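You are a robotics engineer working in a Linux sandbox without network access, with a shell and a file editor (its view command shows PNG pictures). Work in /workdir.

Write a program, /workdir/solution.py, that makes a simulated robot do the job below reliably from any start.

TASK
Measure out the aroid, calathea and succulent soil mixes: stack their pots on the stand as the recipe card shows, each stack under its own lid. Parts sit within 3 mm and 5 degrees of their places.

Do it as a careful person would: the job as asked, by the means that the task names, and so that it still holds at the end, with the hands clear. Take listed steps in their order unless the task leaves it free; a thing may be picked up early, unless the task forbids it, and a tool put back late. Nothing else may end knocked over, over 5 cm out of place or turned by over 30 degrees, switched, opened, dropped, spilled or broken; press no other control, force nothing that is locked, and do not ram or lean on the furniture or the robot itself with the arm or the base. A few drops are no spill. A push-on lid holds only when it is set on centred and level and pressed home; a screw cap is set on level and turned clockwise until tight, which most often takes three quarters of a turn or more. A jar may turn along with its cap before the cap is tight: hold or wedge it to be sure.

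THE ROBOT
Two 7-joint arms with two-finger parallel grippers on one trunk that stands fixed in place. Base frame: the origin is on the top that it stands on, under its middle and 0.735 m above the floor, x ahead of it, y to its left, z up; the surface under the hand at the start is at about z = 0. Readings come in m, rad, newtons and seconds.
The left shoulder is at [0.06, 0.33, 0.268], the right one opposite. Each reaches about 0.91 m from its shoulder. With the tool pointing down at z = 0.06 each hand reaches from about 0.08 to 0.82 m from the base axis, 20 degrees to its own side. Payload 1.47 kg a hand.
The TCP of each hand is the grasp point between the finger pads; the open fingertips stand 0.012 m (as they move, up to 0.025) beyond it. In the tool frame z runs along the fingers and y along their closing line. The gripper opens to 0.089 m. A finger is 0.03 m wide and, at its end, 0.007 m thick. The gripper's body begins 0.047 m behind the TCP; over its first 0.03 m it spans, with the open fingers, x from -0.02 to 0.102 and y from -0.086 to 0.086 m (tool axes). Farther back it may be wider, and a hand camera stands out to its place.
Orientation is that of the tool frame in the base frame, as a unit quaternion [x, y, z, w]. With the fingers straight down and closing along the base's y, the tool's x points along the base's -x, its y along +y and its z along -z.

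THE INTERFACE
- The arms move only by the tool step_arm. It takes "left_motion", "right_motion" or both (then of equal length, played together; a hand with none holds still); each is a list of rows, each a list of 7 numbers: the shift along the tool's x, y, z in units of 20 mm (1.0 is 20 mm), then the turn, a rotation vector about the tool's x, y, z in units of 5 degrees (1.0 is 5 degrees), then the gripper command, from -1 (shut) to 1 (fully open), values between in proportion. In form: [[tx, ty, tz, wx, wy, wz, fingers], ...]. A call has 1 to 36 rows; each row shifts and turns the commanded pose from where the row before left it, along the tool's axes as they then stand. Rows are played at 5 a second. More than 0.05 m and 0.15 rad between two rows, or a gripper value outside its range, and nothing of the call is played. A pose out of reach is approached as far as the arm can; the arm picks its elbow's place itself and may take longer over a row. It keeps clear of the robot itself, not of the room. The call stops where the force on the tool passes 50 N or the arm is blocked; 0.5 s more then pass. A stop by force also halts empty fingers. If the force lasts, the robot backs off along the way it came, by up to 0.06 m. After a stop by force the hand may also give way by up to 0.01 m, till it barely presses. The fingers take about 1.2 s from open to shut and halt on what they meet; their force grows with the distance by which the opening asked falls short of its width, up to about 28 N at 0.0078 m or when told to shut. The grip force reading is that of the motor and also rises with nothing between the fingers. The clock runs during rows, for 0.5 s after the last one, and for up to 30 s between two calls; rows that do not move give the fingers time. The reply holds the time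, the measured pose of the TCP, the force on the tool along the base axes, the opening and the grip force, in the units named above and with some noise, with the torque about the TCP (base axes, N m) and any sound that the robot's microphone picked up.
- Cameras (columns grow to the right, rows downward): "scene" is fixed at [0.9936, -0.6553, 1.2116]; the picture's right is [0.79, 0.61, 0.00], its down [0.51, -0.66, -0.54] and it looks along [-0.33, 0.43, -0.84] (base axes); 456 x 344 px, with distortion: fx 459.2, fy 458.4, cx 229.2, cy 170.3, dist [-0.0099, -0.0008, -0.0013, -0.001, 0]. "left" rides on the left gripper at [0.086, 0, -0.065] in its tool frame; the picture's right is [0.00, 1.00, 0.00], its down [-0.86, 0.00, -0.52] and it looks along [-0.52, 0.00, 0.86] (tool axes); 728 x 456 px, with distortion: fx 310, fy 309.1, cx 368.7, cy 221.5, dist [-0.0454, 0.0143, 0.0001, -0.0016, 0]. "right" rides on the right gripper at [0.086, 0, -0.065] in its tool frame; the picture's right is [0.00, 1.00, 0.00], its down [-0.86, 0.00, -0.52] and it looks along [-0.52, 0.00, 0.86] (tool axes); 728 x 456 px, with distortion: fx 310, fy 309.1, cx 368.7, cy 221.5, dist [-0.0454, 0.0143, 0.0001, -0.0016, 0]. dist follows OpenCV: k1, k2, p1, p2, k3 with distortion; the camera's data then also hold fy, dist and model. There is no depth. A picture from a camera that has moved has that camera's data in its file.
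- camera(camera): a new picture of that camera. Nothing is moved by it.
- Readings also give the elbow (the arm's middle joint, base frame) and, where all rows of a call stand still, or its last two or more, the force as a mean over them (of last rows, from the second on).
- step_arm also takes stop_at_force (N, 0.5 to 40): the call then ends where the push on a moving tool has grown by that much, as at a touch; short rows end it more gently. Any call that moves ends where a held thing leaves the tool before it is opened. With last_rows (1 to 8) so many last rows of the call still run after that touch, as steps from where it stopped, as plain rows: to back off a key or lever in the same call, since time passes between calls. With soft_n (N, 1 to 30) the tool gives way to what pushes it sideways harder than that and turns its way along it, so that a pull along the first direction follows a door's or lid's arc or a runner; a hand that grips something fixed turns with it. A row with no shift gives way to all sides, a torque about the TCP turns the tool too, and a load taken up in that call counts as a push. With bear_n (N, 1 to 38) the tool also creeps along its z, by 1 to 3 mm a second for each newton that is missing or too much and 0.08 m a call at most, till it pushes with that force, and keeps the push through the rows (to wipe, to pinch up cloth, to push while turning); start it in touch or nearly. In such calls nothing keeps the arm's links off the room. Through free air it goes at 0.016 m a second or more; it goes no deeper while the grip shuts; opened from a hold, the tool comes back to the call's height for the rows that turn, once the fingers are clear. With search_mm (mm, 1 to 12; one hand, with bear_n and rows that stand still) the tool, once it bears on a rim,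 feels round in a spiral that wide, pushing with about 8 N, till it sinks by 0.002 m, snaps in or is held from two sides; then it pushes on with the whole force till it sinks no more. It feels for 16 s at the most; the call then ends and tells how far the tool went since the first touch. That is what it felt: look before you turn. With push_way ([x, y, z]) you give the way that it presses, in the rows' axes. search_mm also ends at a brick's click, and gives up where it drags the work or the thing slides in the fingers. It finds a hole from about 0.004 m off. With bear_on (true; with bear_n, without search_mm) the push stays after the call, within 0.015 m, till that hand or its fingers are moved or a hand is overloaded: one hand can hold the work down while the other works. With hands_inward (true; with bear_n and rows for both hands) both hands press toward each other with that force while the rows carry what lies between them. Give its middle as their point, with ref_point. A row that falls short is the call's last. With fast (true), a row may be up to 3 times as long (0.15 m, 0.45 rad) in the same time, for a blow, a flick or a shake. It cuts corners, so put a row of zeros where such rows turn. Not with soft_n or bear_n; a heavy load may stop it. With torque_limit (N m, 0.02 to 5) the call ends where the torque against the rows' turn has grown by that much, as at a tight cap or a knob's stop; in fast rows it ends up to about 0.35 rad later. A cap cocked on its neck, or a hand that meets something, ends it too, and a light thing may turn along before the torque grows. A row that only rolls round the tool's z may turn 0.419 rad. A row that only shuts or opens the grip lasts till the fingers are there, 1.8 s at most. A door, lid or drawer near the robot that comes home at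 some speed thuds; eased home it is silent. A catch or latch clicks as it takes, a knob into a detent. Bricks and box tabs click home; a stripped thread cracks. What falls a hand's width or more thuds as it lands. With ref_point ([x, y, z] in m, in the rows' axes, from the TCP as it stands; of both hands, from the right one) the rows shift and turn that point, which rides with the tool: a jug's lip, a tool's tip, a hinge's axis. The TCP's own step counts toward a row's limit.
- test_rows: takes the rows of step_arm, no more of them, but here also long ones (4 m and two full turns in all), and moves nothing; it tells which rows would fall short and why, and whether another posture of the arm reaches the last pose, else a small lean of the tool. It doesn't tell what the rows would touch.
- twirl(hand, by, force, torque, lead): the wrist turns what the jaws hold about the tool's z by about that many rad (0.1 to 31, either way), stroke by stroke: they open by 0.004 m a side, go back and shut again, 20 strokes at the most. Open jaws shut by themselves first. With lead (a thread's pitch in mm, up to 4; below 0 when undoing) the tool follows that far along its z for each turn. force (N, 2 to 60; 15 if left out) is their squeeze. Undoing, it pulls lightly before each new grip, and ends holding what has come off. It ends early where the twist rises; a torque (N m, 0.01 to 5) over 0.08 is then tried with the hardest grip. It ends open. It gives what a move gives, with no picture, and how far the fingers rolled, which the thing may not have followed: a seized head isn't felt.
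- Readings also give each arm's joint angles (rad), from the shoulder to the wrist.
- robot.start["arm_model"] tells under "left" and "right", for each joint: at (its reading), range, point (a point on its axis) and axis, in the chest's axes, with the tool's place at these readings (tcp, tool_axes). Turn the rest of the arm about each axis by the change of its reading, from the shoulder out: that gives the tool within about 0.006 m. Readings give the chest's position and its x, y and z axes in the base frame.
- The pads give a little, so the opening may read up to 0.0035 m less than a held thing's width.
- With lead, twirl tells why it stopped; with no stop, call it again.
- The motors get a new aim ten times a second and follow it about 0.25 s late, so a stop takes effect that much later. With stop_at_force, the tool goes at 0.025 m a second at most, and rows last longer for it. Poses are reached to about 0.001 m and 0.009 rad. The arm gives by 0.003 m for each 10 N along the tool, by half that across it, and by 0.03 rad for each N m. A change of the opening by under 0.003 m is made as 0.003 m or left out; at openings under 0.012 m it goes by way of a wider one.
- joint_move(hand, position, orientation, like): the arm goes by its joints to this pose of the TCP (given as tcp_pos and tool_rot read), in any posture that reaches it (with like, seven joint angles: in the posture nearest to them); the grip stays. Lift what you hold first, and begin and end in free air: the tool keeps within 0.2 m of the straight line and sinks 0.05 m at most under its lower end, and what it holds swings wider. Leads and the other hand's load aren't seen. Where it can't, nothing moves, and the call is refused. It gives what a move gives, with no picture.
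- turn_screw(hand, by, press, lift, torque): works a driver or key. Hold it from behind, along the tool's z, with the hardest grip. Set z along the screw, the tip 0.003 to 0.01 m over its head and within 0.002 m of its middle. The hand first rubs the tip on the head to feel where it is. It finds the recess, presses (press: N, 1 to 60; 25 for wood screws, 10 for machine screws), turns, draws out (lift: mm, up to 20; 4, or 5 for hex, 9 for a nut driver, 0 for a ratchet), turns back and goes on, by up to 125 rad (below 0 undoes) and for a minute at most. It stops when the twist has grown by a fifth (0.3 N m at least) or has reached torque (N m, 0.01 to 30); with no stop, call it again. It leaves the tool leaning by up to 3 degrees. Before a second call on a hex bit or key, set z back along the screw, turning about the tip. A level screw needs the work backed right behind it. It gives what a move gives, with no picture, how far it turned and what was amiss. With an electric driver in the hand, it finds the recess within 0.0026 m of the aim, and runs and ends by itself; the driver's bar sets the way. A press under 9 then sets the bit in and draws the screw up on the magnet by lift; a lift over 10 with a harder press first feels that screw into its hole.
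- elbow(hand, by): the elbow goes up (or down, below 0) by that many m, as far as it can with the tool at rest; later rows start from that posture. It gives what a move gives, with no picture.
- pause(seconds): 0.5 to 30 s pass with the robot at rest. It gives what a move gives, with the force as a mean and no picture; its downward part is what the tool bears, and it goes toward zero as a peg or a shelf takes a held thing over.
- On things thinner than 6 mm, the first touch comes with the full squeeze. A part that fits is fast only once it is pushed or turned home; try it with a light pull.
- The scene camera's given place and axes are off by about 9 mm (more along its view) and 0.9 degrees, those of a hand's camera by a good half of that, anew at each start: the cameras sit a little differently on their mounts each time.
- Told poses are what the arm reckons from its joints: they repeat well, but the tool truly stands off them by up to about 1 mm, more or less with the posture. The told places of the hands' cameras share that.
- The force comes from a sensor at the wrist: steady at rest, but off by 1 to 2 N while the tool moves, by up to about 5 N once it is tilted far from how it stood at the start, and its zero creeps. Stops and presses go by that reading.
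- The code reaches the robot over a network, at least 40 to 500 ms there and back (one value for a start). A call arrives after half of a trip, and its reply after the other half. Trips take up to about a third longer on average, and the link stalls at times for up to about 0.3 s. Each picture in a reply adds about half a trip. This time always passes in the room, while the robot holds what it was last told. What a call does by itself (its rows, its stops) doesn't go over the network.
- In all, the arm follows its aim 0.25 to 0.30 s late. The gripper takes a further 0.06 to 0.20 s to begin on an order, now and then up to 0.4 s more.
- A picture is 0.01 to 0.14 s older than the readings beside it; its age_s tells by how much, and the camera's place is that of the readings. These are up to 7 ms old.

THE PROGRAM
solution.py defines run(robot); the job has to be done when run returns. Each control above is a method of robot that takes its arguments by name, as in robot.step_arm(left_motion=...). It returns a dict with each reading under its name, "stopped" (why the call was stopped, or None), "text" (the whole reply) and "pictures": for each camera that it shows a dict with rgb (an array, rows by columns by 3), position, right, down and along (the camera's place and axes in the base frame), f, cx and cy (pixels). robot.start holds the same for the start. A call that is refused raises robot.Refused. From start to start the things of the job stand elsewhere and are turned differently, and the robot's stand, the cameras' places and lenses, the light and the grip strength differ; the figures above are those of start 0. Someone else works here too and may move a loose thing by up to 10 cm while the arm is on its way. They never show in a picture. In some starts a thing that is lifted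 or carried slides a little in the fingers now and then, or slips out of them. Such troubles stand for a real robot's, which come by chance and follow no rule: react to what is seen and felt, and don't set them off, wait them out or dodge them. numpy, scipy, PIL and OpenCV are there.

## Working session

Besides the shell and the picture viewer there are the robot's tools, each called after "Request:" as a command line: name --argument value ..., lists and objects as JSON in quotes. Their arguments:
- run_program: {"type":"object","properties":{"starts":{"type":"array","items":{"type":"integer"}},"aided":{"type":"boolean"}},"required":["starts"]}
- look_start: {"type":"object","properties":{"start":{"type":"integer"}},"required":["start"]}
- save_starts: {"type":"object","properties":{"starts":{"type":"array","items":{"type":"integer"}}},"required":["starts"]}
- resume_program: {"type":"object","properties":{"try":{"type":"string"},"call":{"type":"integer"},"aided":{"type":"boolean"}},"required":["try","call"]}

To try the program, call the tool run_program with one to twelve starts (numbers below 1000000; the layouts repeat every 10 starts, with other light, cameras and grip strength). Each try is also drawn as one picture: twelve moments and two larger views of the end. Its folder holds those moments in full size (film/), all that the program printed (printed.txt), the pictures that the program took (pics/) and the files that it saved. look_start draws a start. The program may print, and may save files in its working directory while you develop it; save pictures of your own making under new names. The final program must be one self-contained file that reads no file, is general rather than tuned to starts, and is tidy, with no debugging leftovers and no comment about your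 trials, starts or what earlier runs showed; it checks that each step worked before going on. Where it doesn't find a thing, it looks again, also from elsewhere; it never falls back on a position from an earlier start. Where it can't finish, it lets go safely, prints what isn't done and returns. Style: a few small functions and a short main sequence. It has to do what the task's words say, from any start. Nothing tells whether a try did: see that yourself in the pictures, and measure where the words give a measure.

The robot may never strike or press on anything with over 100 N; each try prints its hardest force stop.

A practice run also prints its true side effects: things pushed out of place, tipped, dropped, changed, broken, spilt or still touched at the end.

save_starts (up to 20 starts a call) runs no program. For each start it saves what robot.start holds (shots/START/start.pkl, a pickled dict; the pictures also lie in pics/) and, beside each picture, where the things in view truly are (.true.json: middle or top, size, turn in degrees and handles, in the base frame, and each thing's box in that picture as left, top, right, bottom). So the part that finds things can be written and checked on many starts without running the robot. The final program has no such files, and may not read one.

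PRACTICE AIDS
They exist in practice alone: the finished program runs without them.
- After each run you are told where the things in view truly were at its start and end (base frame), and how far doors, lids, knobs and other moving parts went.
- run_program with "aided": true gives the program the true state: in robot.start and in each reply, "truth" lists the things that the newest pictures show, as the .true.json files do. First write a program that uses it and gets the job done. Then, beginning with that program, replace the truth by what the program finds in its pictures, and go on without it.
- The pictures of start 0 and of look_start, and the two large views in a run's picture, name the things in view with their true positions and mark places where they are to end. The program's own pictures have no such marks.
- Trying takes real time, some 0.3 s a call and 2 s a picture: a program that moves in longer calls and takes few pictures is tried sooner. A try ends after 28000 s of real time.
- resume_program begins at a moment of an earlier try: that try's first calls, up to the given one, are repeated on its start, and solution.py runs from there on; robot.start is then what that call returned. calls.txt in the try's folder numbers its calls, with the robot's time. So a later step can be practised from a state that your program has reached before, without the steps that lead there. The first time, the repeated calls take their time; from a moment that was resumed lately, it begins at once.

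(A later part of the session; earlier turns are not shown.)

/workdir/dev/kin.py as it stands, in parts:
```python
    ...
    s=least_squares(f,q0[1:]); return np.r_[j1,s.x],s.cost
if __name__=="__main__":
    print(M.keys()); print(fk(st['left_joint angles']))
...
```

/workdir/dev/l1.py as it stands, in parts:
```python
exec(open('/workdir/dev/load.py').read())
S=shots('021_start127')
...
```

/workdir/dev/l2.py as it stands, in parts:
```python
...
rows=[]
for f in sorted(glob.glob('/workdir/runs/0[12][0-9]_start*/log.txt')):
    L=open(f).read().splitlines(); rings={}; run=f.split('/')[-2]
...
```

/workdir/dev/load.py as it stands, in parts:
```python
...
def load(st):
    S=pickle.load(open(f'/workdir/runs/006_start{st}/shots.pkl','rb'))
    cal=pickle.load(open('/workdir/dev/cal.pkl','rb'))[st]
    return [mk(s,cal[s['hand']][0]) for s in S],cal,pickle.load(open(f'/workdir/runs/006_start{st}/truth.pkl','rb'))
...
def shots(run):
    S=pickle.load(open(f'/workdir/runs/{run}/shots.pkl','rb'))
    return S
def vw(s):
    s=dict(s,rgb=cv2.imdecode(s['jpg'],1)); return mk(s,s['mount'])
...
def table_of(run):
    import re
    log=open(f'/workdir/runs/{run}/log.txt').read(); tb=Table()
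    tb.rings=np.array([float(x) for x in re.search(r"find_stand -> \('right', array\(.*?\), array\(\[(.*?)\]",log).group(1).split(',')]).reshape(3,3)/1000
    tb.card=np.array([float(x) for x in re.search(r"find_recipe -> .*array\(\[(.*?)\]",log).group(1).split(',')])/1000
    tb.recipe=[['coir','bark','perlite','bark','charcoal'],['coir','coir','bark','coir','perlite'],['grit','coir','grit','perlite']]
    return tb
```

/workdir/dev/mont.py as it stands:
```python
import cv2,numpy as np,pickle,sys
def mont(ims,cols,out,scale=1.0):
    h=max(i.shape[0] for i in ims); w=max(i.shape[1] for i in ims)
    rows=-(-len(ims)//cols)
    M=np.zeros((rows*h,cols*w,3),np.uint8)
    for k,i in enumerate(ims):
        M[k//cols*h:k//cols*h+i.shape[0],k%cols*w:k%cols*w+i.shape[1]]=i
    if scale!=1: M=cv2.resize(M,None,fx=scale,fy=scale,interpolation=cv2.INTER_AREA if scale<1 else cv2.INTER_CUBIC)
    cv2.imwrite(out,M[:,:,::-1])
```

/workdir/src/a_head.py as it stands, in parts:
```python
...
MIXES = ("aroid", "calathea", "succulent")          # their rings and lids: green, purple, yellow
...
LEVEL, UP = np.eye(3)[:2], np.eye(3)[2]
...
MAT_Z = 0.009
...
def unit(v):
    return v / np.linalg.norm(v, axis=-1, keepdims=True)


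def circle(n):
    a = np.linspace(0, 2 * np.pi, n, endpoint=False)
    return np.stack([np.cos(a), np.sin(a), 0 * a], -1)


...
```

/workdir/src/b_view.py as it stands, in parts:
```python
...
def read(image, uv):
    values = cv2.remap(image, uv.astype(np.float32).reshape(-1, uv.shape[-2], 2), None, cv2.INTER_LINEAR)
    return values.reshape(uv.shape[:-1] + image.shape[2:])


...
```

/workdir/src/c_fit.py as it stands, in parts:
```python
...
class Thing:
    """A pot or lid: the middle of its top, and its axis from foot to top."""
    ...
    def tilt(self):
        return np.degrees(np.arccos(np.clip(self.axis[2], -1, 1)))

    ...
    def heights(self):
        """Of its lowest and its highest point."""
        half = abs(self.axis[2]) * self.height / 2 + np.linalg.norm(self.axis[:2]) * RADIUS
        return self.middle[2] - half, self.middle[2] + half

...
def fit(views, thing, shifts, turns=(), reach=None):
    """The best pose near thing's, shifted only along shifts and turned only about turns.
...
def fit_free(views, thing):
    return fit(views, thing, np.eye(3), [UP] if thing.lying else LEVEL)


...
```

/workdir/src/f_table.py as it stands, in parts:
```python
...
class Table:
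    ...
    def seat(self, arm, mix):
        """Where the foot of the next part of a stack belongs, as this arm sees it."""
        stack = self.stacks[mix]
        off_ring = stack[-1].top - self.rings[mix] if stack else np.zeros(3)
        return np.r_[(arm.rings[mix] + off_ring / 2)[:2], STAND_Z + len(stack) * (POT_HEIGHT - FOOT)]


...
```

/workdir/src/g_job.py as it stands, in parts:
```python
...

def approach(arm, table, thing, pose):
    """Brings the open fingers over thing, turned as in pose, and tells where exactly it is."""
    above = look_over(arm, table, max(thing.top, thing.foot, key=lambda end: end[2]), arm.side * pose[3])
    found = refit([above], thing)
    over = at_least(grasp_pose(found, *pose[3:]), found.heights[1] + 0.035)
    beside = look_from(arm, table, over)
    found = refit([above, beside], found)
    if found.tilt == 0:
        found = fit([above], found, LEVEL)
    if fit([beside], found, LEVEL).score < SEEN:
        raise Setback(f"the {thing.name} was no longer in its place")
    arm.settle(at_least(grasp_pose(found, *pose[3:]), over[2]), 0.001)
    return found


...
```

```bash
cd /workdir && grep -m3 -n insert runs/010_start40/log.txt runs/012_start60/log.txt runs/013_start70/log.txt; sed -i "s#runs/0\[12\]\[0-9\]_start\*/log.txt')):#runs/0[12][0-9]_start*/log.txt')):\n    if f.split('/')[-2][:3] not in('012','013','018','019','021','022','023','024','025'): continue#" dev/l2.py; python3 dev/l2.py
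```

```text
runs/012_start60/log.txt:29:  81   177 insert [403.6 -75.6  33. ]
runs/012_start60/log.txt:40: 109   214    insert -> True
runs/012_start60/log.txt:49: 128   246 insert [403.5 108.6  33. ]
runs/013_start70/log.txt:29:  85   168 insert [401.8 -77.4  33. ]
runs/013_start70/log.txt:32:  92   178    insert -> True
runs/013_start70/log.txt:41: 111   208 insert [401.9 106.7  33. ]
672 feels Counter({1: 615, 5: 21, 4: 16, 3: 10, 6: 6, 2: 3, 7: 1})
('012_start60', 'right', 'coir', 1, np.int64(0), -180, 5, array([0., 0.]), array([-0.9,  0.8]))
('012_start60', 'right', 'coir', 1, np.int64(1), -180, 6, array([0., 0.]), array([-1.5, -0.2]))
('012_start61', 'left', 'coir', 1, np.int64(1), 180, 3, array([0., 0.]), array([-0.4,  0.2]))
('012_start61', 'left', 'coir', 1, np.int64(0), 180, 3, array([0., 0.]), array([-0.4, -0.1]))
('012_start61', 'left', 'grit', 1, np.int64(2), 180, 4, array([0., 0.]), array([0.1, 0. ]))
('012_start61', 'right', 'coir', 2, np.int64(2), -150, 2, array([0., 0.]), array([ 0.2, -0.1]))
('012_start62', 'left', 'grit', 1, np.int64(2), 180, 4, array([0., 0.]), array([-0.4,  0.3]))
('012_start63', 'left', 'coir', 1, np.int64(1), 195, 4, array([0., 0.]), array([0.1, 0. ]))
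('012_start63', 'left', 'grit', 1, np.int64(2), 150, 3, array([0., 0.]), array([0.7, 0. ]))
('012_start64', 'right', 'grit', 1, np.int64(2), -180, 5, array([0., 0.]), array([0.3, 0.6]))
('012_start64', 'left', 'coir', 1, np.int64(1), 150, 3, array([0., 0.]), array([ 0.1, -0.4]))
('012_start66', 'right', 'coir', 1, np.int64(1), -180, 5, array([0., 0.]), array([-1.7,  0.6]))
('012_start66', 'right', 'coir', 1, np.int64(0), -225, 5, array([0., 0.]), array([-1. ,  0.4]))
('012_start68', 'right', 'coir', 1, np.int64(0), -180, 6, array([0., 0.]), array([-0.3, -0.5]))
('012_start69', 'left', 'coir', 1, np.int64(1), 240, 2, array([0., 0.]), array([0.6, 0.2]))
('013_start70', 'right', 'grit', 1, np.int64(2), -180, 5, array([0., 0.]), array([0. , 0.3]))
('013_start70', 'right', 'coir', 1, np.int64(1), -150, 5, array([0., 0.]), array([-0.9,  0.2]))
('013_start72', 'left', 'grit', 1, np.int64(2), 180, 4, array([0., 0.]), array([-0.1,  0.4]))
('013_start72', 'left', 'coir', 1, np.int64(0), 135, 4, array([0., 0.]), array([-0.4,  0.6]))
('013_start73', 'right', 'coir', 1, np.int64(0), -180, 5, array([0., 0.]), array([-0.4,  0.4]))
('013_start74', 'right', 'grit', 1, np.int64(2), -180, 6, array([0., 0.]), array([-0.3, -0.4]))
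('013_start76', 'right', 'coir', 1, np.int64(1), -180, 5, array([0., 0.]), array([-0.9, -0.4]))
('013_start76', 'right', 'coir', 1, np.int64(0), -225, 5, array([0., 0.]), array([-0.6,  0.4]))
('013_start77', 'right', 'coir', 1, np.int64(1), -210, 4, array([0., 0.]), array([-0.4,  0.8]))
('013_start77', 'right', 'grit', 1, np.int64(2), -180, 5, array([0., 0.]), array([-0.5,  0.3]))
('013_start78', 'left', 'grit', 1, np.int64(2), 210, 4, array([0., 0.]), array([0.5, 0. ]))
('013_start78', 'right', 'coir', 1, np.int64(0), -180, 6, array([0., 0.]), array([-0.4, -0.5]))
('013_start78', 'left', 'coir', 1, np.int64(1), 180, 3, array([0., 0.]), array([0.1, 0.2]))
('013_start79', 'left', 'coir', 1, np.int64(1), 240, 4, array([0., 0.]), array([-0.4,  0.2]))
('013_start87', 'right', 'grit', 1, np.int64(2), -180, 7, array([0., 0.]), array([-1.7, -0.7]))
('013_start87', 'right', 'coir', 1, np.int64(0), -180, 5, array([0., 0.]), array([-0.6,  0.2]))
('013_start87', 'left', 'coir', 2, np.int64(2), 240, 5, array([-0.8, -0.4]), array([-1.7, -0.8]))
('018_start91', 'left', 'grit', 1, np.int64(2), 180, 5, array([0., 0.]), array([-0.4,  0.6]))
('018_start96', 'left', 'coir', 1, np.int64(1), 105, 5, array([0., 0.]), array([-0.4,  0.3]))
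('018_start98', 'left', 'coir', 1, np.int64(1), 180, 4, array([0., 0.]), array([-0.4,  0.2]))
('018_start98', 'right', 'grit', 1, np.int64(2), -210, 5, array([0., 0.]), array([-0.3, -0.5]))
('018_start98', 'right', 'coir', 1, np.int64(0), -210, 5, array([0., 0.]), array([-0.6,  0. ]))
('019_start100', 'right', 'coir', 1, np.int64(1), -150, 4, array([0., 0.]), array([-0.4,  0.4]))
('019_start102', 'right', 'coir', 1, np.int64(1), -165, 5, array([0., 0.]), array([-0.3,  0.1]))
('019_start102', 'left', 'grit', 1, np.int64(2), 180, 3, array([0., 0.]), array([0.5, 0.4]))
('019_start102', 'left', 'coir', 1, np.int64(0), 165, 3, array([0., 0.]), array([-0.3,  0.8]))
('019_start103', 'right', 'coir', 1, np.int64(0), -180, 5, array([0., 0.]), array([-0.8, -0.4]))
('019_start104', 'left', 'coir', 1, np.int64(0), 135, 4, array([0., 0.]), array([-0.5,  0.3]))
('019_start106', 'left', 'grit', 1, np.int64(2), 180, 4, array([0., 0.]), array([1.4, 0.8]))
('019_start107', 'right', 'coir', 1, np.int64(1), -180, 6, array([0., 0.]), array([-0.4,  0.1]))
('019_start107', 'right', 'grit', 1, np.int64(2), -180, 5, array([0., 0.]), array([-0.4,  0. ]))
('019_start107', 'right', 'coir', 1, np.int64(0), -180, 5, array([0., 0.]), array([-0.4,  0.3]))
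('019_start108', 'left', 'grit', 1, np.int64(2), 210, 3, array([0., 0.]), array([1.1, 0. ]))
('019_start108', 'right', 'coir', 1, np.int64(0), -180, 4, array([0., 0.]), array([-0.7,  0.5]))
('019_start108', 'left', 'coir', 1, np.int64(1), 180, 3, array([0., 0.]), array([0.1, 0. ]))
('019_start109', 'right', 'coir', 1, np.int64(0), -180, 6, array([0., 0.]), array([-1.4, -0.8]))
('019_start109', 'left', 'coir', 1, np.int64(1), 240, 4, array([0., 0.]), array([-0.1,  0. ]))
('019_start109', 'left', 'grit', 1, np.int64(2), 180, 4, array([0., 0.]), array([ 0.3, -0.3]))
('019_start114', 'left', 'coir', 1, np.int64(0), 135, 4, array([0., 0.]), array([0.3, 0.2]))
('019_start116', 'right', 'coir', 1, np.int64(1), -180, 2, array([0., 0.]), array([0.1, 0. ]))
('019_start116', 'left', 'grit', 1, np.int64(2), 180, 3, array([0., 0.]), array([ 0.1, -0.4]))
('021_start120', 'right', 'coir', 1, np.int64(0), -180, 5, array([0., 0.]), array([-1.3,  0.3]))
left pot 1 61 err mean [0.11 0.09] sd [0.45 0.41] max [1.4 1. ]
left pot 2 86 err mean [-0.1  -0.23] sd [0.49 0.64] max [1.6 1.4]
left pot 3 37 err mean [ 0.21 -0.29] sd [0.62 0.65] max [1.2 1.6]
left pot 4 60 err mean [ 0.04 -0.32] sd [0.67 0.59] max [1.6 1.4]
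left pot 5 51 err mean [ 0.24 -0.28] sd [0.64 0.76] max [1.4 1.9]
left lid 6 59 err mean [ 0.34 -0.31] sd [0.45 0.69] max [1.6 1.7]
right pot 1 59 err mean [-0.28  0.07] sd [0.58 0.4 ] max [1.7 0.9]
right pot 2 34 err mean [0.07 0.34] sd [0.44 0.42] max [1.  1.3]
right pot 3 83 err mean [0.23 0.25] sd [0.57 0.42] max [1.5 1.1]
right pot 4 57 err mean [0.07 0.13] sd [0.51 0.53] max [1.2 1.3]
right pot 5 27 err mean [0.35 0.14] sd [0.73 0.47] max [2.  1.2]
right lid 5 39 err mean [0.23 0.22] sd [0.39 0.42] max [1.2 1.3]
right lid 6 19 err mean [0.48 0.17] sd [0.49 0.35] max [1.9 1. ]
within sd [0.53 0.38] bias mean [ 0.11 -0.01] sd [0.22 0.45] max [0.68 1.13]
('012_start60', 'left', 'calathea', 6, np.int64(1), 180, 1, array([ 0.8, -0.4]), array([ 1.7, -1.7]))
('012_start64', 'left', 'coir', 4, np.int64(1), 270, 1, array([ 0.3, -0.8]), array([-0.6, -2.1]))
('012_start64', 'left', 'calathea', 6, np.int64(1), 180, 1, array([ 0.6, -0.4]), array([ 1.1, -1.7]))
('012_start68', 'right', 'calathea', 6, np.int64(1), -255, 1, array([0.3, 0.6]), array([2.2, 0.9]))
('013_start70', 'left', 'coir', 4, np.int64(1), 180, 1, array([-0.7, -0.3]), array([-1.4, -1.6]))
('013_start70', 'left', 'charcoal', 5, np.int64(0), 180, 1, array([ 0.1, -0.2]), array([ 0.4, -2.1]))
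('013_start70', 'left', 'perlite', 5, np.int64(1), 180, 1, array([-0.6, -0.9]), array([-1.4, -2.1]))
('013_start70', 'left', 'calathea', 6, np.int64(1), 180, 1, array([-0.7, -1.1]), array([-0.6, -2.8]))
('013_start71', 'left', 'charcoal', 5, np.int64(0), 180, 1, array([0.4, 0.5]), array([0.5, 2.1]))
('019_start109', 'left', 'bark', 3, np.int64(1), 180, 1, array([-0.8, -0.6]), array([-0.5, -2.2]))
('019_start114', 'left', 'calathea', 6, np.int64(1), 180, 1, array([ 0.4, -0.1]), array([ 2. , -1.3]))
('019_start116', 'left', 'charcoal', 5, np.int64(0), 180, 1, array([ 0.3, -0.5]), array([ 0.8, -2.4]))
('019_start116', 'left', 'aroid', 6, np.int64(0), 180, 1, array([ 0.4, -1.2]), array([ 0.1, -2.1]))
('019_start116', 'left', 'calathea', 6, np.int64(1), 180, 1, array([ 0.5, -0.4]), array([ 1.3, -2.1]))
('021_start127', 'left', 'perlite', 4, np.int64(2), 180, 1, array([ 0. , -0.8]), array([ 1.5, -2. ]))
('021_start127', 'right', 'perlite', 5, np.int64(1), -270, 1, array([ 0. , -0.6]), array([ 2. , -0.2]))
('021_start127', 'right', 'calathea', 6, np.int64(1), -180, 1, array([ 1. , -0.1]), array([2.2, 0.3]))
```

```bash
cd /workdir && sed -n 20,100p runs/019_start107/log.txt | cut -c1-170; grep -n -A14 "pick right perlite" runs/021_start127/log.txt | cut -c1-170 | tail -18
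```

```text
        perlite top[483.2 210.   45. ] tilt0 s0.34
        perlite top[ 363.3 -281.3   45. ] tilt0 s0.34
        part top[650.7 555.5  47.9] tilt51 s0.32
        part top[651.5 602.4  49.8] tilt56 s0.32
  70   130 pick right coir top[ 613.5 -169.9   45. ] tilt0 s0.53 pic 30
  72   163    refit -> coir top[ 613.9 -169.9   45. ] tilt0 s0.56
  74   166    refit -> coir top[ 614.1 -169.9   45. ] tilt0 s0.56
  78   172    pick -> yaw -210 op 52.0 j1 0.69 held foot[-0.9  0.  31.9] pitch0.2 s0.56
  79   172    see_held -> foot[-0.5 -0.4 32.5] pitch0.2 s0.60
  79   172 carry [ 570.  -144.7  510.   -84.7]
  82   178    see_held -> foot[-0.1 -0.8 32.3] pitch0.2 s0.59
  82   178 insert [401.4 -84.7  33. ]
  84   180    see_held -> foot[-0.1 -0.5 26.6] pitch-0.3 s0.48
  84   180    insert -> False
  84   180 set_down right
  87   190    feel True tcp-goal [ 0.3  0.2 12.2] F [-0.2  0.2  0.4] foot z 9.2
  91   197 pick right coir top[530.  -24.7  45. ] tilt0 s0.56 pic 35
  93   202    refit -> coir top[530.4 -24.9  45. ] tilt0 s0.58
  95   204    refit -> coir top[530.4 -24.9  45. ] tilt0 s0.51
  98   210    pick -> yaw -180 op 52.0 j1 0.86 held foot[-0.5  0.  30.8] pitch0.0 s0.58
  99   210    see_held -> foot[ 0.6 -0.4 30.3] pitch0.0 s0.43
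  99   210 carry [510.  -84.7 510.  -84.7]
 102   214    see_held -> foot[-0.2 -0.3 31.3] pitch0.0 s0.57
 102   214 insert [401.4 -84.7  33. ]
 104   217    see_held -> foot[ 0.2 -0.6 31.2] pitch0.0 s0.51
 107   222    feel True tcp-goal [-0.1 -0.1 16. ] F [ 0.   0.1 -0.2] foot z 37.0
 109   223    see_held -> foot[-0.3 -0.5 31.5] pitch0.0 s0.55
 114   229    feel True tcp-goal [-0.1  0.4 16.8] F [-0.1 -0.3  0.3] foot z 37.8
 116   230    see_held -> foot[-0.3 -0.4 31.5] pitch0.0 s0.55
 118   234    feel True tcp-goal [-0.3  0.1 16.9] F [ 0.2 -0.4  0.2] foot z 37.9
 120   235    see_held -> foot[-0.3 -0.6 31.5] pitch0.0 s0.55
 124   240    feel True tcp-goal [ 0.2 -0.5 17. ] F [ 0.4 -0.8  0. ] foot z 38.0
 126   241    see_held -> foot[-0.4 -0.7 30.9] pitch0.0 s0.55
 128   245    feel True tcp-goal [ 0.5 -0.  16.2] F [ 0.6 -0.6 -0.3] foot z 37.2
 130   246    see_held -> foot[-0.3 -0.5 31.1] pitch0.0 s0.55
 132   250    feel True tcp-goal [ 0.2  0.7 12.6] F [ 0.3 -0.2  0.5] foot z 33.6
 132   250    insert -> True
 134   254 check_stack 1
 138   258    check_stack -> n=1 coir top[401.  -84.5  69. ] tilt0 s0.54 off [-0.4  0.1]
 140   264 pick right grit top[ 507.  -194.8   45. ] tilt0 s0.51 pic 47
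 142   268    refit -> grit top[ 507. -195.   45.] tilt0 s0.47
 144   270    refit -> grit top[ 507.2 -194.8   45. ] tilt0 s0.42
 147   276    pick -> yaw -180 op 51.6 j1 0.80 held foot[-0.2 -0.  30.7] pitch-0.1 s0.47
 148   276    see_held -> foot[ 0.9 -0.4 31. ] pitch-0.1 s0.37
 148   276 carry [510.   -4.7 510.    7.3]
 151   281    see_held -> foot[ 0.8 -0.6 30.8] pitch-0.1 s0.57
 151   281 insert [401.6   7.3  33. ]
 153   284    see_held -> foot[ 1.  -0.3 30.4] pitch-0.1 s0.53
 158   290    feel True tcp-goal [ 0.3 -0.1 16.1] F [-0.4  0.  -0.3] foot z 37.1
 160   292    see_held -> foot[ 0.5 -0.7 31.2] pitch-0.1 s0.53
 165   298    feel True tcp-goal [-0.4 -0.4 16.5] F [-0.5 -0.5  0.1] foot z 37.5
 167   299    see_held -> foot[ 0.3 -0.4 31. ] pitch-0.1 s0.55
 169   303    feel True tcp-goal [ 0.  -0.1 16.8] F [-0.6 -0.4 -0.3] foot z 37.8
 171   304    see_held -> foot[ 0.7 -0.4 30.6] pitch-0.1 s0.54
 173   307    feel True tcp-goal [ 0.4 -0.4 16.4] F [-0.5 -0.5  0.3] foot z 37.4
 175   308    see_held -> foot[ 0.3 -0.5 31. ] pitch-0.1 s0.54
 180   316    feel True tcp-goal [ 0.2 -0.4 12.4] F [ 0.  -0.2  0.7] foot z 33.4
 180   316    insert -> True
 182   319 check_stack 2
 186   323    check_stack -> n=1 grit top[401.2   7.3  69. ] tilt0 s0.50 off [-0.4  0. ]
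 188   328 pick right coir top[ 578.1 -289.7   45. ] tilt0 s0.57 pic 58
 190   332    refit -> coir top[ 578.5 -289.7   45. ] tilt0 s0.53
 192   334    refit -> coir top[ 578.9 -289.5   45. ] tilt0 s0.51
 195   340    pick -> yaw -180 op 52.0 j1 0.64 held foot[ 0.3  0.  31. ] pitch-0.1 s0.53
 196   340    see_held -> foot[ 0.6 -0.3 31.5] pitch-0.1 s0.56
 196   340 carry [ 550.  -244.7  510.  -176.6]
 199   345    see_held -> foot[ 1.3 -0.3 31.3] pitch-0.1 s0.59
 199   345 insert [ 401.4 -176.6   33. ]
 201   347    see_held -> foot[ 1.5 -0.4 31.2] pitch-0.1 s0.55
 203   351    feel True tcp-goal [-0.   0.  16.4] F [ 0.  -0.3  0.4] foot z 37.4
 205   352    see_held -> foot[ 1.2 -0.6 31.5] pitch-0.1 s0.58
 207   355    feel True tcp-goal [-0.1 -0.1 17. ] F [-0.4 -0.4  0.2] foot z 38.0
 209   356    see_held -> foot[ 0.7 -0.3 31.6] pitch-0.1 s0.58
 212   361    feel True tcp-goal [-0.3 -0.3 17.2] F [-0.1 -0.4  0.1] foot z 38.2
 214   362    see_held -> foot[ 1.  -0.3 31.3] pitch-0.1 s0.58
 216   365    feel True tcp-goal [-0.   0.3 17.3] F [-0.1 -0.6  0.3] foot z 38.3
 218   366    see_held -> foot[ 0.9 -0.7 30.5] pitch-0.1 s0.58
 223   374    feel True tcp-goal [ 0.4 -0.3 12.1] F [ 0.1 -0.1  0.5] foot z 33.1
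 223   374    insert -> True
 225   377 check_stack 0
 229   381    check_stack -> n=1 coir top[ 401.  -176.4   69. ] tilt0 s0.55 off [-0.4  0.3]
133- 231   456    insert -> True
134- 233   460 check_stack 0
--
232: 389   740 pick right perlite top[ 363.2 -281.3   45. ] tilt0 s0.36 pic 121
233- 391   746    refit -> perlite top[ 364.7 -280.5   45. ] tilt0 s0.51
234- 393   749    refit -> perlite top[ 363.7 -281.8   45. ] tilt0 s0.46
235- 396   756    pick -> yaw -270 op 51.2 j1 0.39 held foot[-0.2  0.  31.3] pitch0.0 s0.51
236- 397   756       truth-held [ 1.4  0.  -0. ] tilt 0
237- 397   756    see_held -> foot[ 2.2 -0.5 30.7] pitch0.0 s0.50
238- 397   756 carry [ 510.  -284.6  510.   -84.6]
239- 400   764       truth-held [ 1.9  0.2 -0.2] tilt 0
240- 400   764    see_held -> foot[ 2.7 -0.5 30.7] pitch0.0 s0.46
241- 400   764 insert [401.6 -85.2 153. ]
242- 402   768       truth-held [ 2.   0.4 -0.1] tilt 0
243- 402   768    see_held -> foot[ 2.7 -0.1 31.3] pitch0.0 s0.56
244- 404   773    feel True tcp-goal [ 0.3  0.1 11.9] F [-0.5 -0.2  0.6] foot z 152.9
245- 404   773    insert -> True
246- 406   776 check_stack 1
```

```bash
cd /workdir && cat > dev/l3.py <<'E'
import re,glob,numpy as np
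np.set_printoptions(precision=2,suppress=True,linewidth=170)
rows=[]
A=lambda s:np.array(s.replace(',',' ').split(),float)
for f in sorted(glob.glob('/workdir/runs/0[12][0-9]_start*/log.txt')):
    run=f.split('/')[-2]
    if run[:3] not in('012','013','018','019','021','022','023','024','025'): continue
    L=open(f).read().splitlines(); rings={}; below={}
    for i,l in enumerate(L):
        m=re.search(r"find_stand -> \('(\w+)', array\(.*?\), array\(\[(.*?)\]",l)
        if m: rings[m[1]]=A(m[2]).reshape(3,3)
        m=re.search(r" pick (left|right) (\w+)",l)
        if m: hand,name=m[1],m[2]; seen=[]; refits=[]; tr=[]
        m=re.search(r"refit -> \w+ top\[(.*?)\]",l)
        if m: refits.append(A(m[1]))
        m=re.search(r"pick -> yaw (-?\d+).*foot\[(.*?)\] pitch(\S+)",l)
        if m: yaw=int(m[1]); held=A(m[2]); pitch=float(m[3])
        m=re.search(r"see_held -> foot\[(.*?)\]",l)
        if m: seen.append(A(m[1]))
        m=re.search(r"truth-held \[(.*?)\]",l)
        if m: tr.append(A(m[1]))
        m=re.search(r"\d insert \[(.*?)\]",l)
        if m: seat=A(m[1]); feels=0
        if 'feel True' in l and 'foot z' in l: feels=globals().get('feels',0)+1
        m=re.search(r"check_stack -> n=(\d) (\w+) top\[(.*?)\].* off \[(.*?)\]",l)
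        if m and m[2]==name:
            off=A(m[4]); mix=np.argmin(abs(rings[hand][:,1]-seat[1])); aim=(seat-rings[hand][mix])[:2]
            rel=off-below.get(mix,0) if int(m[1])>1 else off*0; below[mix]=off
            rows.append(dict(run=run,hand=hand,name=name,n=int(m[1]),yaw=yaw,feels=feels,e=off-aim,held=held,seen=np.array(seen),refits=refits,rel=rel,tr=np.array(tr),pitch=pitch))
R=[r for r in rows if r['feels']==1 and r['n']>1 and abs(r['pitch'])<1 and np.ptp(r['seen'],axis=0).max()<2.0 and abs(r['seen'][0]-r['held']).max()<3]
print('rel max',np.sort([np.linalg.norm(r['rel']) for r in rows])[-12:])
for lid in(0,1):
    Q=[r for r in R if (r['name'] in('aroid','calathea','succulent'))==lid]
    e=np.array([r['e'] for r in Q]); d=np.array([r['seen'][-2:].mean(0)-r['held'] for r in Q])
    def two(r):
        a=np.radians(r['yaw']); x=-np.array([np.cos(a),np.sin(a)]); return (r['refits'][-1]-r['refits'][-2])[:2]@x
    t=np.array([two(r) for r in Q])
    print('lid',lid,len(Q),'e mean',e.mean(0),'sd',e.std(0),'d mean',d.mean(0),'sd',d.std(0),'t',t.mean(),t.std())
    for nm,X in(('dx',d[:,:1]),('dx,dz',d[:,[0,2]]),('t',t[:,None]),('all',np.c_[d[:,[0,2]],t])):
        X=np.c_[X,np.ones(len(X))]; c=np.linalg.lstsq(X,e[:,0],rcond=None)[0]; res=e[:,0]-X@c; print('  x',nm,c,res.std().round(2),abs(res).max().round(2))
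    X=np.c_[d[:,1],np.ones(len(d))]; c=np.linalg.lstsq(X,e[:,1],rcond=None)[0]; res=e[:,1]-X@c; print('  y',c,res.std().round(2),abs(res).max().round(2))
    Q=[r for r in Q if len(r['tr'])]
    tr=np.array([r['tr'].mean(0) for r in Q]); d=np.array([r['seen'][-2:].mean(0)-r['held'] for r in Q]); e=np.array([r['e'] for r in Q])
    print(' truth',len(Q),tr.mean(0),tr.std(0),'corr dx',np.corrcoef(tr[:,0],d[:,0])[0,1],'corr e',np.corrcoef(tr[:,0],e[:,0])[0,1])
for hand in('left','right'):
    for k in (1,2):
        Q=[r for r in rows if r['hand']==hand and r['n']==1 and (r['feels']>1)==(k==2) and abs(r['pitch'])<1]
        d=np.array([r['seen'][2]-r['held'] for r in Q if len(r['seen'])>2]); print(hand,'search' if k==2 else 'direct',len(Q),np.median(d,0),d.std(0))
E
python3 dev/l3.py
```

```text
rel max [1.78 1.8  1.8  1.81 1.82 1.84 2.02 2.02 2.08 2.15 2.28 2.37]
lid 0 420 e mean [ 0.13 -0.05] sd [0.59 0.63] d mean [0.63 0.11 0.18] sd [0.6  0.5  0.41] t 0.18063040129139382 0.341117665338039
  x dx [ 0.52 -0.2 ] 0.5 1.5
  x dx,dz [ 0.53  0.03 -0.21] 0.5 1.49
  x t [0.4  0.05] 0.57 1.65
  x all [ 0.51  0.01  0.06 -0.21] 0.5 1.46
  y [-0.91  0.05] 0.44 1.25
 truth 54 [ 0.17 -0.08 -0.03] [0.67 0.36 0.22] corr dx 0.6895069227901296 corr e 0.4355902995459124
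lid 1 114 e mean [ 0.3  -0.06] sd [0.41 0.61] d mean [0.55 0.11 0.47] sd [0.46 0.45 0.35] t 0.4697589102254278 0.3857611769937749
  x dx [0.44 0.05] 0.36 1.36
  x dx,dz [ 0.44 -0.04  0.07] 0.36 1.38
  x t [0.32 0.15] 0.4 1.34
  x all [ 0.39 -0.1   0.13  0.07] 0.36 1.4
  y [-0.93  0.05] 0.44 1.25
 truth 15 [-21.43 -28.33   0.06] [31.68 42.09  0.26] corr dx 0.4110217344452257 corr e 0.18352141006031983
left direct 35 [ 0.5 -0.3  0.2] [1.69 0.56 1.96]
left search 26 [0.9  0.5  0.25] [0.61 0.51 0.35]
right direct 30 [0.55 0.   0.35] [0.51 0.35 0.35]
right search 29 [ 0.8 -0.1  0.1] [0.4  0.34 0.77]
```

```bash
cd /workdir && sed -i "s/r\['seen'\]\[-2:\].mean(0)-r\['held'\] for r in Q\])\$/r['seen'][0]-r['held'] for r in Q])/" dev/l3.py && python3 dev/l3.py | grep -v truth; cat > dev/l4.py <<'E'
exec(open('/workdir/dev/load.py').read())
import re
from multiprocessing import Pool
A=lambda s:np.array(s.replace(',',' ').split(),float)
def one(run):
    out=[]
    try: S=shots(run)
    except Exception: return out
    for l in open(f'/workdir/runs/{run}/log.txt'):
        m=re.search(r" pick (left|right) (\w+) top\[(.*?)\] tilt(\d+) s\S+ pic (\d+)",l)
        if not m: continue
        i=int(m[5]); tilt=int(m[4])
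        if i+1>=len(S) or 'approach' not in S[i+1]['tag'] or 'look_over' in S[i+1]['tag'] or tilt>=35 or m[2]=='part': continue
        a,b=vw(S[i]),vw(S[i+1]); th=Thing(m[2] in MIXES,A(m[3])/1000,UP)
        res=[]
        for views in([a],[a,b]):
            guess=replace(th,top=np.r_[th.top[:2],MAT_Z+th.height])
            up=fit(views,guess,1.5*LEVEL,reach=(7,7))
            tilted=[replace(guess,top=up.top-0.003*UP,axis=unit(UP+0.35*w)) for w in circle(8)]
            best=fit_free(views,max([fit(views,s,1.5*LEVEL,reach=(4,4)) for s in tilted],key=lambda t:t.score))
            res.append((up.score,best.score/up.score,best.tilt,best.heights[0]*1000))
        out.append((run,i,m[2],tilt,th.top,res))
    return out
if __name__=='__main__':
    runs=[r for r in sorted(os.listdir('/workdir/runs')) if r[:3] in('013','019','021')]
    with Pool(os.cpu_count()) as p: O=sum(p.map(one,runs,1),[])
    pickle.dump(O,open('/workdir/dev/l4.pkl','wb')); print(len(O))
    for o in O:
        if o[3] or any(r[1]>1.08 and r[2]>8 for r in o[5]): print(o[0],o[1],o[2],'prior',o[3],o[4][:2]*1000,np.array(o[5][0]),np.array(o[5][1]))
E
nproc; OMP_NUM_THREADS=1 timeout 560 python3 dev/l4.py
```

```text
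rel max [1.78 1.8  1.8  1.81 1.82 1.84 2.02 2.02 2.08 2.15 2.28 2.37]
lid 0 420 e mean [ 0.13 -0.05] sd [0.59 0.63] d mean [0.66 0.08 0.07] sd [0.56 0.52 0.4 ] t 0.18063040129139382 0.341117665338039
  x dx [ 0.44 -0.17] 0.53 1.48
  x dx,dz [ 0.49  0.14 -0.2 ] 0.53 1.39
  x t [0.4  0.05] 0.57 1.65
  x all [ 0.47  0.11  0.06 -0.2 ] 0.53 1.37
  y [-0.81  0.02] 0.47 1.56
lid 1 114 e mean [ 0.3  -0.06] sd [0.41 0.61] d mean [0.63 0.07 0.3 ] sd [0.38 0.46 0.34] t 0.4697589102254278 0.3857611769937749
  x dx [ 0.49 -0.01] 0.37 1.33
  x dx,dz [ 0.46 -0.19  0.06] 0.36 1.35
  x t [0.32 0.15] 0.4 1.34
  x all [ 0.38 -0.22  0.14  0.06] 0.36 1.36
  y [-0.91  0.01] 0.44 1.44
left direct 35 [ 0.5 -0.3  0.2] [1.69 0.56 1.96]
left search 26 [0.9  0.5  0.25] [0.61 0.51 0.35]
right direct 30 [0.55 0.   0.35] [0.51 0.35 0.35]
right search 29 [ 0.8 -0.1  0.1] [0.4  0.34 0.77]
2
273
019_start100 44 coir prior 0 [ 474.4 -214.7] [ 0.59  1.13 16.82  3.92] [ 0.53  0.9  10.8   3.37]
019_start100 68 coir prior 0 [393.6 424.1] [ 0.63  1.08 19.49  3.54] [0.62 1.01 0.88 8.51]
019_start100 75 perlite prior 0 [636.8  42. ] [ 0.45  1.15 17.45 -3.44] [ 0.43  0.87 21.5  -2.02]
019_start100 96 perlite prior 0 [ 389.2 -189.8] [ 0.39  1.46 15.87 -9.04] [ 0.48  0.86  6.36 -0.21]
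019_start100 110 coir prior 22 [313.9 289.7] [ 0.34  1.61 21.93 -1.16] [ 0.3   1.8  21.49 -2.42]
019_start100 128 perlite prior 0 [558.  444.7] [ 0.38  1.24 19.76 -4.42] [ 0.39  0.84 25.62 -4.3 ]
019_start100 142 calathea prior 0 [567.2 200.8] [ 0.49  1.23 10.25 -2.26] [ 0.47  0.93 23.9  -9.37]
019_start101 44 grit prior 0 [631.1 393.6] [ 0.43  1.08 18.82  3.94] [ 0.42  0.83 17.14  2.79]
019_start101 72 perlite prior 0 [ 559.3 -107.5] [ 0.43  1.11 20.35 -4.8 ] [ 0.4   0.86 21.64 -3.9 ]
019_start101 107 perlite prior 0 [507.2 436.3] [ 0.3   1.32 15.88 -3.39] [ 0.36  0.95 11.72 -0.18]
019_start101 114 charcoal prior 0 [525.8  85.3] [ 0.55  1.11 27.63  0.05] [ 0.51  0.82 15.26  1.63]
019_start101 121 perlite prior 0 [ 383.6 -381.9] [ 0.33  1.24 15.44 -7.32] [ 0.4   0.91 10.41 -0.36]
019_start101 135 calathea prior 0 [632.6 -52.3] [ 0.5   1.13 23.28 -3.5 ] [ 0.51  0.91 23.42 -3.89]
019_start102 30 coir prior 0 [ 528.  -180.9] [ 0.54  1.15 17.47  4.25] [ 0.52  0.86 18.5   2.11]
019_start102 41 grit prior 0 [543. 327.] [ 0.5   1.12 19.91  3.4 ] [ 0.45  0.82 16.14  3.89]
019_start102 75 coir prior 22 [483.4 471.1] [ 0.47  1.06 26.84 -6.66] [ 0.4   1.41 26.31 -2.94]
019_start102 79 coir prior 0 [570.  315.5] [ 0.54  1.15 22.15  2.7 ] [0.56 0.83 6.83 2.06]
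019_start102 86 bark prior 0 [ 482.8 -264. ] [ 0.56  1.18 20.74  2.48] [ 0.49  0.95 19.72  2.59]
019_start102 100 bark prior 0 [ 389.8 -279.9] [ 0.51  1.22 20.74  3.08] [ 0.49  0.97 18.15  3.34]
019_start102 107 perlite prior 0 [ 389.4 -190.1] [ 0.39  1.3  17.26 -4.64] [ 0.43  0.8  17.36  1.43]
019_start102 121 perlite prior 0 [438.7 355.1] [ 0.32  1.4  18.5  -1.74] [ 0.37  0.9  19.44 -1.  ]
019_start102 135 bark prior 0 [467.1 246.2] [ 0.57  1.13 23.11  2.03] [ 0.59  0.81 19.21  1.95]
019_start102 142 charcoal prior 0 [636.   22.9] [ 0.6   1.08 21.07  2.41] [ 0.59  0.76 13.7   1.02]
019_start102 149 perlite prior 0 [ 479.8 -361.1] [ 0.4   1.21 13.38  3.36] [ 0.4   0.89 15.15  3.61]
019_start102 163 calathea prior 0 [535.1  38.6] [ 0.5   1.24 21.31 -8.08] [ 0.47  0.92 20.06 -3.76]
019_start103 41 coir prior 0 [588.9 228.6] [ 0.48  1.13 21.07  2.51] [ 0.5   0.82 17.    3.22]
019_start103 48 grit prior 0 [614.8 400.1] [ 0.53  1.08 18.82  3.29] [ 0.49  0.82 16.64  3.46]
019_start103 55 bark prior 0 [489.  260.8] [ 0.51  1.14 25.85  1.22] [ 0.25  1.15 25.85  1.22]
019_start103 78 coir prior 0 [387.7 219.7] [ 0.46  1.24 14.51 -2.22] [ 0.53  0.85 18.04 -1.48]
019_start103 109 perlite prior 0 [ 570.  -108.9] [ 0.35  1.25 19.99 -2.42] [ 0.39  0.83 21.07 -2.74]
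019_start103 123 grit prior 0 [ 598.7 -386.1] [ 0.46  1.1  18.96  0.06] [ 0.51  0.76 18.77  1.5 ]
019_start103 144 perlite prior 0 [ 477.5 -174. ] [ 0.39  1.17 15.54 -8.4 ] [ 0.44  0.74 20.43 -2.71]
019_start103 158 perlite prior 0 [632.1 310.5] [ 0.37  1.09 18.67 -1.73] [ 0.34  0.93 13.49 -1.22]
019_start103 172 calathea prior 0 [526.7 115.1] [ 0.44  1.13 20.56 -2.61] [ 0.42  0.93 19.93 -5.07]
019_start104 47 coir prior 15 [307.6 341.6] [ 0.33  1.91 15.87 -1.19] [ 0.18  1.82 15.88 -1.19]
019_start104 63 coir prior 0 [299.2 417.6] [ 0.43  1.23 15.77  3.24] [ 0.36  1.26 24.8  -7.89]
019_start104 91 perlite prior 0 [ 477.  -179.6] [ 0.42  1.09 15.86  2.76] [ 0.44  0.81 19.68 -0.55]
019_start104 105 grit prior 0 [584.6 434.6] [ 0.5   1.08 18.69  3.62] [ 0.45  0.85 15.89  3.66]
019_start104 112 perlite prior 0 [493.1 394.7] [ 0.33  1.3  13.17  4.07] [ 0.34  0.95 19.83 -1.24]
019_start104 119 bark prior 17 [ 310.9 -235. ] [ 0.34  1.98 17.42 -1.23] [ 0.29  2.25 17.42 -1.63]
019_start104 137 charcoal prior 0 [626.5 258.9] [ 0.56  1.11 23.69  0.74] [ 0.58  0.77 20.84  0.31]
019_start104 144 perlite prior 0 [ 501.6 -267.4] [ 0.37  1.2  16.76  2.68] [ 0.39  0.8  15.53  4.6 ]
019_start104 158 calathea prior 0 [505.9  30.7] [  0.48   1.45  11.55 -11.2 ] [ 0.49  1.01 17.19 -3.34]
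019_start105 30 coir prior 0 [ 435.4 -291.8] [ 0.62  1.14 18.68  3.37] [ 0.59  0.86 17.1   2.9 ]
019_start105 44 coir prior 0 [449.1 341.1] [ 0.62  1.18 16.17  4.38] [0.61 1.07 0.61 9.53]
019_start105 100 perlite prior 0 [555.4 304.9] [ 0.44  1.17 17.86 -4.84] [0.45 0.93 9.35 0.6 ]
019_start105 114 perlite prior 19 [ 312.3 -281. ] [ 0.28  1.13 25.58 -2.45] [ 0.19  3.11 20.61 -0.55]
019_start105 139 calathea prior 0 [555.6  -4.5] [ 0.57  1.16 20.49 -6.59] [ 0.52  0.97 21.36 -6.9 ]
019_start106 54 coir prior 0 [550.5 236.8] [ 0.51  1.18 23.6   1.45] [ 0.52  0.85 19.2   1.05]
019_start106 85 coir prior 0 [628.3 320.6] [ 0.51  1.13 21.6   1.26] [ 0.49  0.86 19.18  0.86]
019_start106 113 perlite prior 0 [587.2 531.4] [ 0.32  1.14 20.48 -1.77] [ 0.32  0.88 19.52 -2.02]
019_start106 117 perlite prior 0 [530.  254.6] [ 0.37  1.1  13.7   3.02] [0.39 0.81 9.93 1.45]
019_start106 124 coir prior 0 [380.8 391.7] [ 0.47  1.1  23.02  0.65] [ 0.49  0.83 18.47  0.92]
019_start106 131 bark prior 0 [357.9 309.6] [ 0.4   1.16 14.42  3.11] [0.47 1.07 1.75 7.22]
019_start106 145 perlite prior 0 [389.  -90.8] [ 0.35  1.47 13.43 -7.55] [ 0.37  1.04  9.9  -1.13]
019_start106 159 calathea prior 0 [530.8 159.4] [ 0.47  1.18 18.9  -1.34] [ 0.45  0.93 19.02 -4.23]
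019_start107 58 coir prior 0 [ 578.1 -289.7] [ 0.53  1.1  25.75  0.63] [0.51 1.05 0.98 7.86]
019_start107 69 coir prior 0 [486.6 124.3] [ 0.41  1.1  14.21  3.77] [0.53 0.9  6.84 3.56]
019_start107 76 coir prior 0 [587.1 165.6] [ 0.54  1.11 22.56  1.88] [0.55 1.02 1.16 8.33]
019_start107 90 perlite prior 0 [ 477.2 -380.6] [ 0.31  1.27 19.51 -2.87] [ 0.35  0.79 21.85 -0.69]
019_start107 97 grit prior 0 [620.6 269.2] [ 0.43  1.1  16.49  3.7 ] [ 0.44  0.82 17.84  2.22]
019_start107 111 perlite prior 0 [483.2 210. ] [ 0.32  1.17 20.21 -2.22] [ 0.34  0.91 11.63  0.65]
019_start107 139 perlite prior 0 [ 363.3 -281.3] [ 0.48  1.21  9.85 -2.77] [0.49 1.02 0.76 8.21]
019_start107 153 calathea prior 0 [597.4 -83.8] [ 0.43  1.13 21.45 -2.42] [0.42 1.08 3.46 3.32]
019_start108 93 bark prior 0 [ 427.7 -412.7] [ 0.48  1.11 24.15  2.36] [ 0.56  0.77 16.68  3.65]
019_start108 107 coir prior 0 [ 634.9 -201.2] [ 0.46  1.18 12.44  2.44] [ 0.5   0.87 17.42  3.97]
019_start108 114 bark prior 0 [ 579.4 -420.9] [ 0.46  1.15 16.78  4.43] [0.55 1.01 0.12 9.5 ]
019_start108 121 perlite prior 0 [560.2 315.8] [ 0.36  1.14 17.16 -2.77] [ 0.39  0.88 14.97  3.76]
019_start108 135 aroid prior 0 [496.3 401.8] [ 0.56  1.12 22.68  0.72] [ 0.56  0.82 24.23 -8.01]
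019_start108 142 calathea prior 0 [ 374.6 -169.5] [ 0.54  1.27 11.69 -8.25] [ 0.51  0.97 17.38 -3.3 ]
019_start109 42 coir prior 0 [596.3 283. ] [ 0.49  1.16 19.42 -3.45] [ 0.57  0.75 19.35 -0.18]
019_start109 52 grit prior 0 [592.3 371.1] [ 0.53  1.09 19.38  3.01] [0.51 1.01 1.44 8.36]
019_start109 145 perlite prior 0 [356.2 405.9] [ 0.35  1.13 19.84  1.31] [ 0.43  0.74 15.99  0.88]
019_start109 159 perlite prior 0 [ 422.2 -182.6] [ 0.43  1.37 18.27 -8.59] [ 0.52  0.75 29.56 -5.24]
019_start109 173 aroid prior 18 [555.6 466.1] [ 0.55  1.22 21.51 -2.34] [ 0.44  1.44 21.5  -4.04]
019_start109 184 calathea prior 0 [550.3 -20.1] [ 0.59  1.19 20.61 -7.52] [ 0.51  0.95 21.62 -7.37]
019_start114 47 coir prior 15 [307.2 340.4] [ 0.36  1.86 15.88 -1.09] [ 0.31  2.04 15.54 -1.5 ]
019_start114 79 perlite prior 0 [ 476.4 -180. ] [ 0.35  1.37 11.16 -6.3 ] [0.42 0.95 9.54 0.19]
019_start114 86 bark prior 0 [483.4 269.2] [ 0.5   1.09 21.18 -0.01] [ 0.56  0.79 19.14  1.12]
019_start114 100 perlite prior 0 [492.9 393.6] [ 0.3   1.3  16.84 -3.54] [ 0.34  0.87 26.   -3.9 ]
019_start114 107 bark prior 17 [ 310.1 -235.3] [ 0.38  1.16 29.52 -6.39] [ 0.29  2.19 17.09 -1.9 ]
019_start114 128 bark prior 0 [ 433.5 -143.8] [ 0.47  1.12 14.27 -2.15] [ 0.57  0.79 18.76 -0.35]
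019_start114 149 perlite prior 0 [ 500.4 -267.6] [ 0.38  1.25 16.2  -1.98] [ 0.4   0.88 19.93 -3.71]
019_start114 163 calathea prior 0 [505.3  29.6] [  0.51   1.4   12.25 -11.46] [ 0.51  1.01 17.64 -3.19]
019_start116 45 grit prior 0 [481.3 411.9] [ 0.53  1.17 17.77  3.63] [ 0.46  0.87 15.87  3.51]
019_start116 54 coir prior 0 [551.4 236.4] [ 0.63  1.07 22.85  1.28] [ 0.3   1.13 20.98  1.18]
019_start116 77 bark prior 0 [ 439.5 -279.4] [ 0.57  1.1  21.42  1.54] [ 0.61  0.82 18.97  1.5 ]
019_start116 84 coir prior 0 [629.1 320.3] [ 0.56  1.11 22.81  1.39] [ 0.52  0.85 19.03  0.99]
019_start116 98 perlite prior 0 [ 630.2 -179.8] [ 0.43  1.11 17.22 -7.23] [ 0.43  0.74 21.46 -1.62]
019_start116 119 coir prior 0 [381.4 391.1] [ 0.51  1.08 15.07  3.73] [ 0.53  0.85 17.67  2.06]
019_start116 126 bark prior 0 [358.7 309.2] [ 0.39  1.26 10.    5.68] [0.52 0.99 3.95 3.49]
019_start116 140 perlite prior 0 [389.1 -90.4] [ 0.47  1.35  9.35 -6.7 ] [0.51 1.04 0.96 7.72]
019_start116 154 calathea prior 0 [531.6 159.6] [ 0.48  1.25 20.36 -8.2 ] [ 0.42  1.04 21.63 -8.13]
021_start120 65 coir prior 0 [ 473.1 -215.6] [ 0.59  1.18 18.18  4.53] [0.52 1.02 1.7  7.09]
021_start120 79 coir prior 0 [473.4 195.7] [ 0.49  1.08 23.8   1.17] [ 0.47  0.9  20.62  0.8 ]
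021_start120 86 coir prior 0 [391.9 423.4] [ 0.56  1.12 19.62  2.76] [ 0.52  0.85 17.28  1.9 ]
021_start120 93 perlite prior 0 [634.9  41.3] [ 0.42  1.09 13.08 -6.25] [ 0.39  0.89 21.22 -3.97]
021_start120 107 grit prior 0 [357.9 211.7] [ 0.43  1.1  19.17 -3.14] [ 0.48  0.78 21.52 -0.73]
021_start120 114 perlite prior 0 [ 387.9 -190.5] [ 0.47  1.19 13.97 -6.86] [ 0.52  0.69 14.9  -0.07]
021_start120 128 coir prior 21 [311.9 289.2] [ 0.31  1.59 24.04 -1.32] [ 0.2   2.7  20.61 -3.8 ]
021_start120 146 perlite prior 0 [555.5 444. ] [ 0.29  1.37 13.83 -2.42] [ 0.3   0.99 16.6   2.07]
021_start120 160 calathea prior 0 [565.3 199.7] [ 0.44  1.11 20.04 -5.1 ] [ 0.42  0.97 23.53 -8.77]
021_start127 51 coir prior 0 [486.7 123.7] [ 0.49  1.12 22.07 -3.78] [ 0.61  0.79 16.02  3.82]
021_start127 65 bark prior 0 [ 606.2 -429.2] [ 0.44  1.13 16.13  3.6 ] [0.51 0.85 8.27 1.23]
021_start127 72 perlite prior 0 [ 477.6 -380.5] [ 0.38  1.11 19.87 -2.09] [ 0.38  0.95 13.11 -2.76]
021_start127 79 grit prior 0 [621.6 268.3] [ 0.49  1.13 17.98  3.83] [ 0.51  0.81 16.19  3.68]
021_start127 121 perlite prior 0 [ 363.2 -281.3] [ 0.51  1.16  8.73 -0.93] [0.45 1.07 3.53 6.17]
021_start127 135 calathea prior 0 [597.7 -85.3] [ 0.43  1.31 22.26 -9.26] [0.41 1.11 3.29 3.29]
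021_start127 139 calathea prior 0 [610.  -84.6] [ 0.45  1.29 20.48 -7.93] [ 0.42  1.04 21.2  -7.15]
021_start127 143 calathea prior 0 [610.  -84.6] [ 0.45  1.29 19.5  -7.73] [ 0.41  1.06 20.95 -7.12]
021_start127 147 calathea prior 0 [610.  -84.6] [ 0.43  1.33 20.28 -8.02] [ 0.41  1.06 21.51 -7.24]
021_start127 151 calathea prior 0 [610.  -84.6] [ 0.45  1.31 20.72 -7.76] [ 0.4   1.11 21.8  -7.62]
021_start127 155 calathea prior 0 [610.  -84.6] [ 0.44  1.33 21.04 -8.2 ] [ 0.42  1.06 21.5  -7.44]
021_start127 159 calathea prior 0 [610.  -84.6] [ 0.44  1.36 20.44 -8.17] [ 0.42  1.06 21.79 -7.32]
021_start127 163 calathea prior 0 [610.  -84.6] [ 0.43  1.37 22.21 -9.19] [ 0.4   1.08 23.9  -8.97]
021_start127 167 calathea prior 0 [610.  -84.6] [ 0.45  1.29 20.13 -7.78] [ 0.42  1.06 20.57 -6.66]
021_start127 171 calathea prior 0 [610.  -84.6] [ 0.43  1.34 21.16 -8.39] [ 0.41  1.05 21.79 -7.62]
021_start127 189 calathea prior 0 [611.8 -84.2] [ 0.43  1.33 21.39 -8.66] [ 0.42  1.04 22.68 -8.03]
021_start127 193 calathea prior 0 [610.  -84.6] [ 0.44  1.31 21.1  -8.37] [ 0.42  1.04 22.46 -7.72]
021_start127 197 calathea prior 0 [610.  -84.6] [ 0.43  1.35 22.39 -8.6 ] [ 0.4   1.1  22.77 -8.45]
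021_start127 201 calathea prior 0 [610.  -84.6] [ 0.43  1.32 22.54 -8.99] [ 0.4   1.06 23.23 -8.43]
021_start127 205 calathea prior 0 [610.  -84.6] [ 0.42  1.37 14.15 -5.4 ] [ 0.41  1.05 22.56 -8.09]
```

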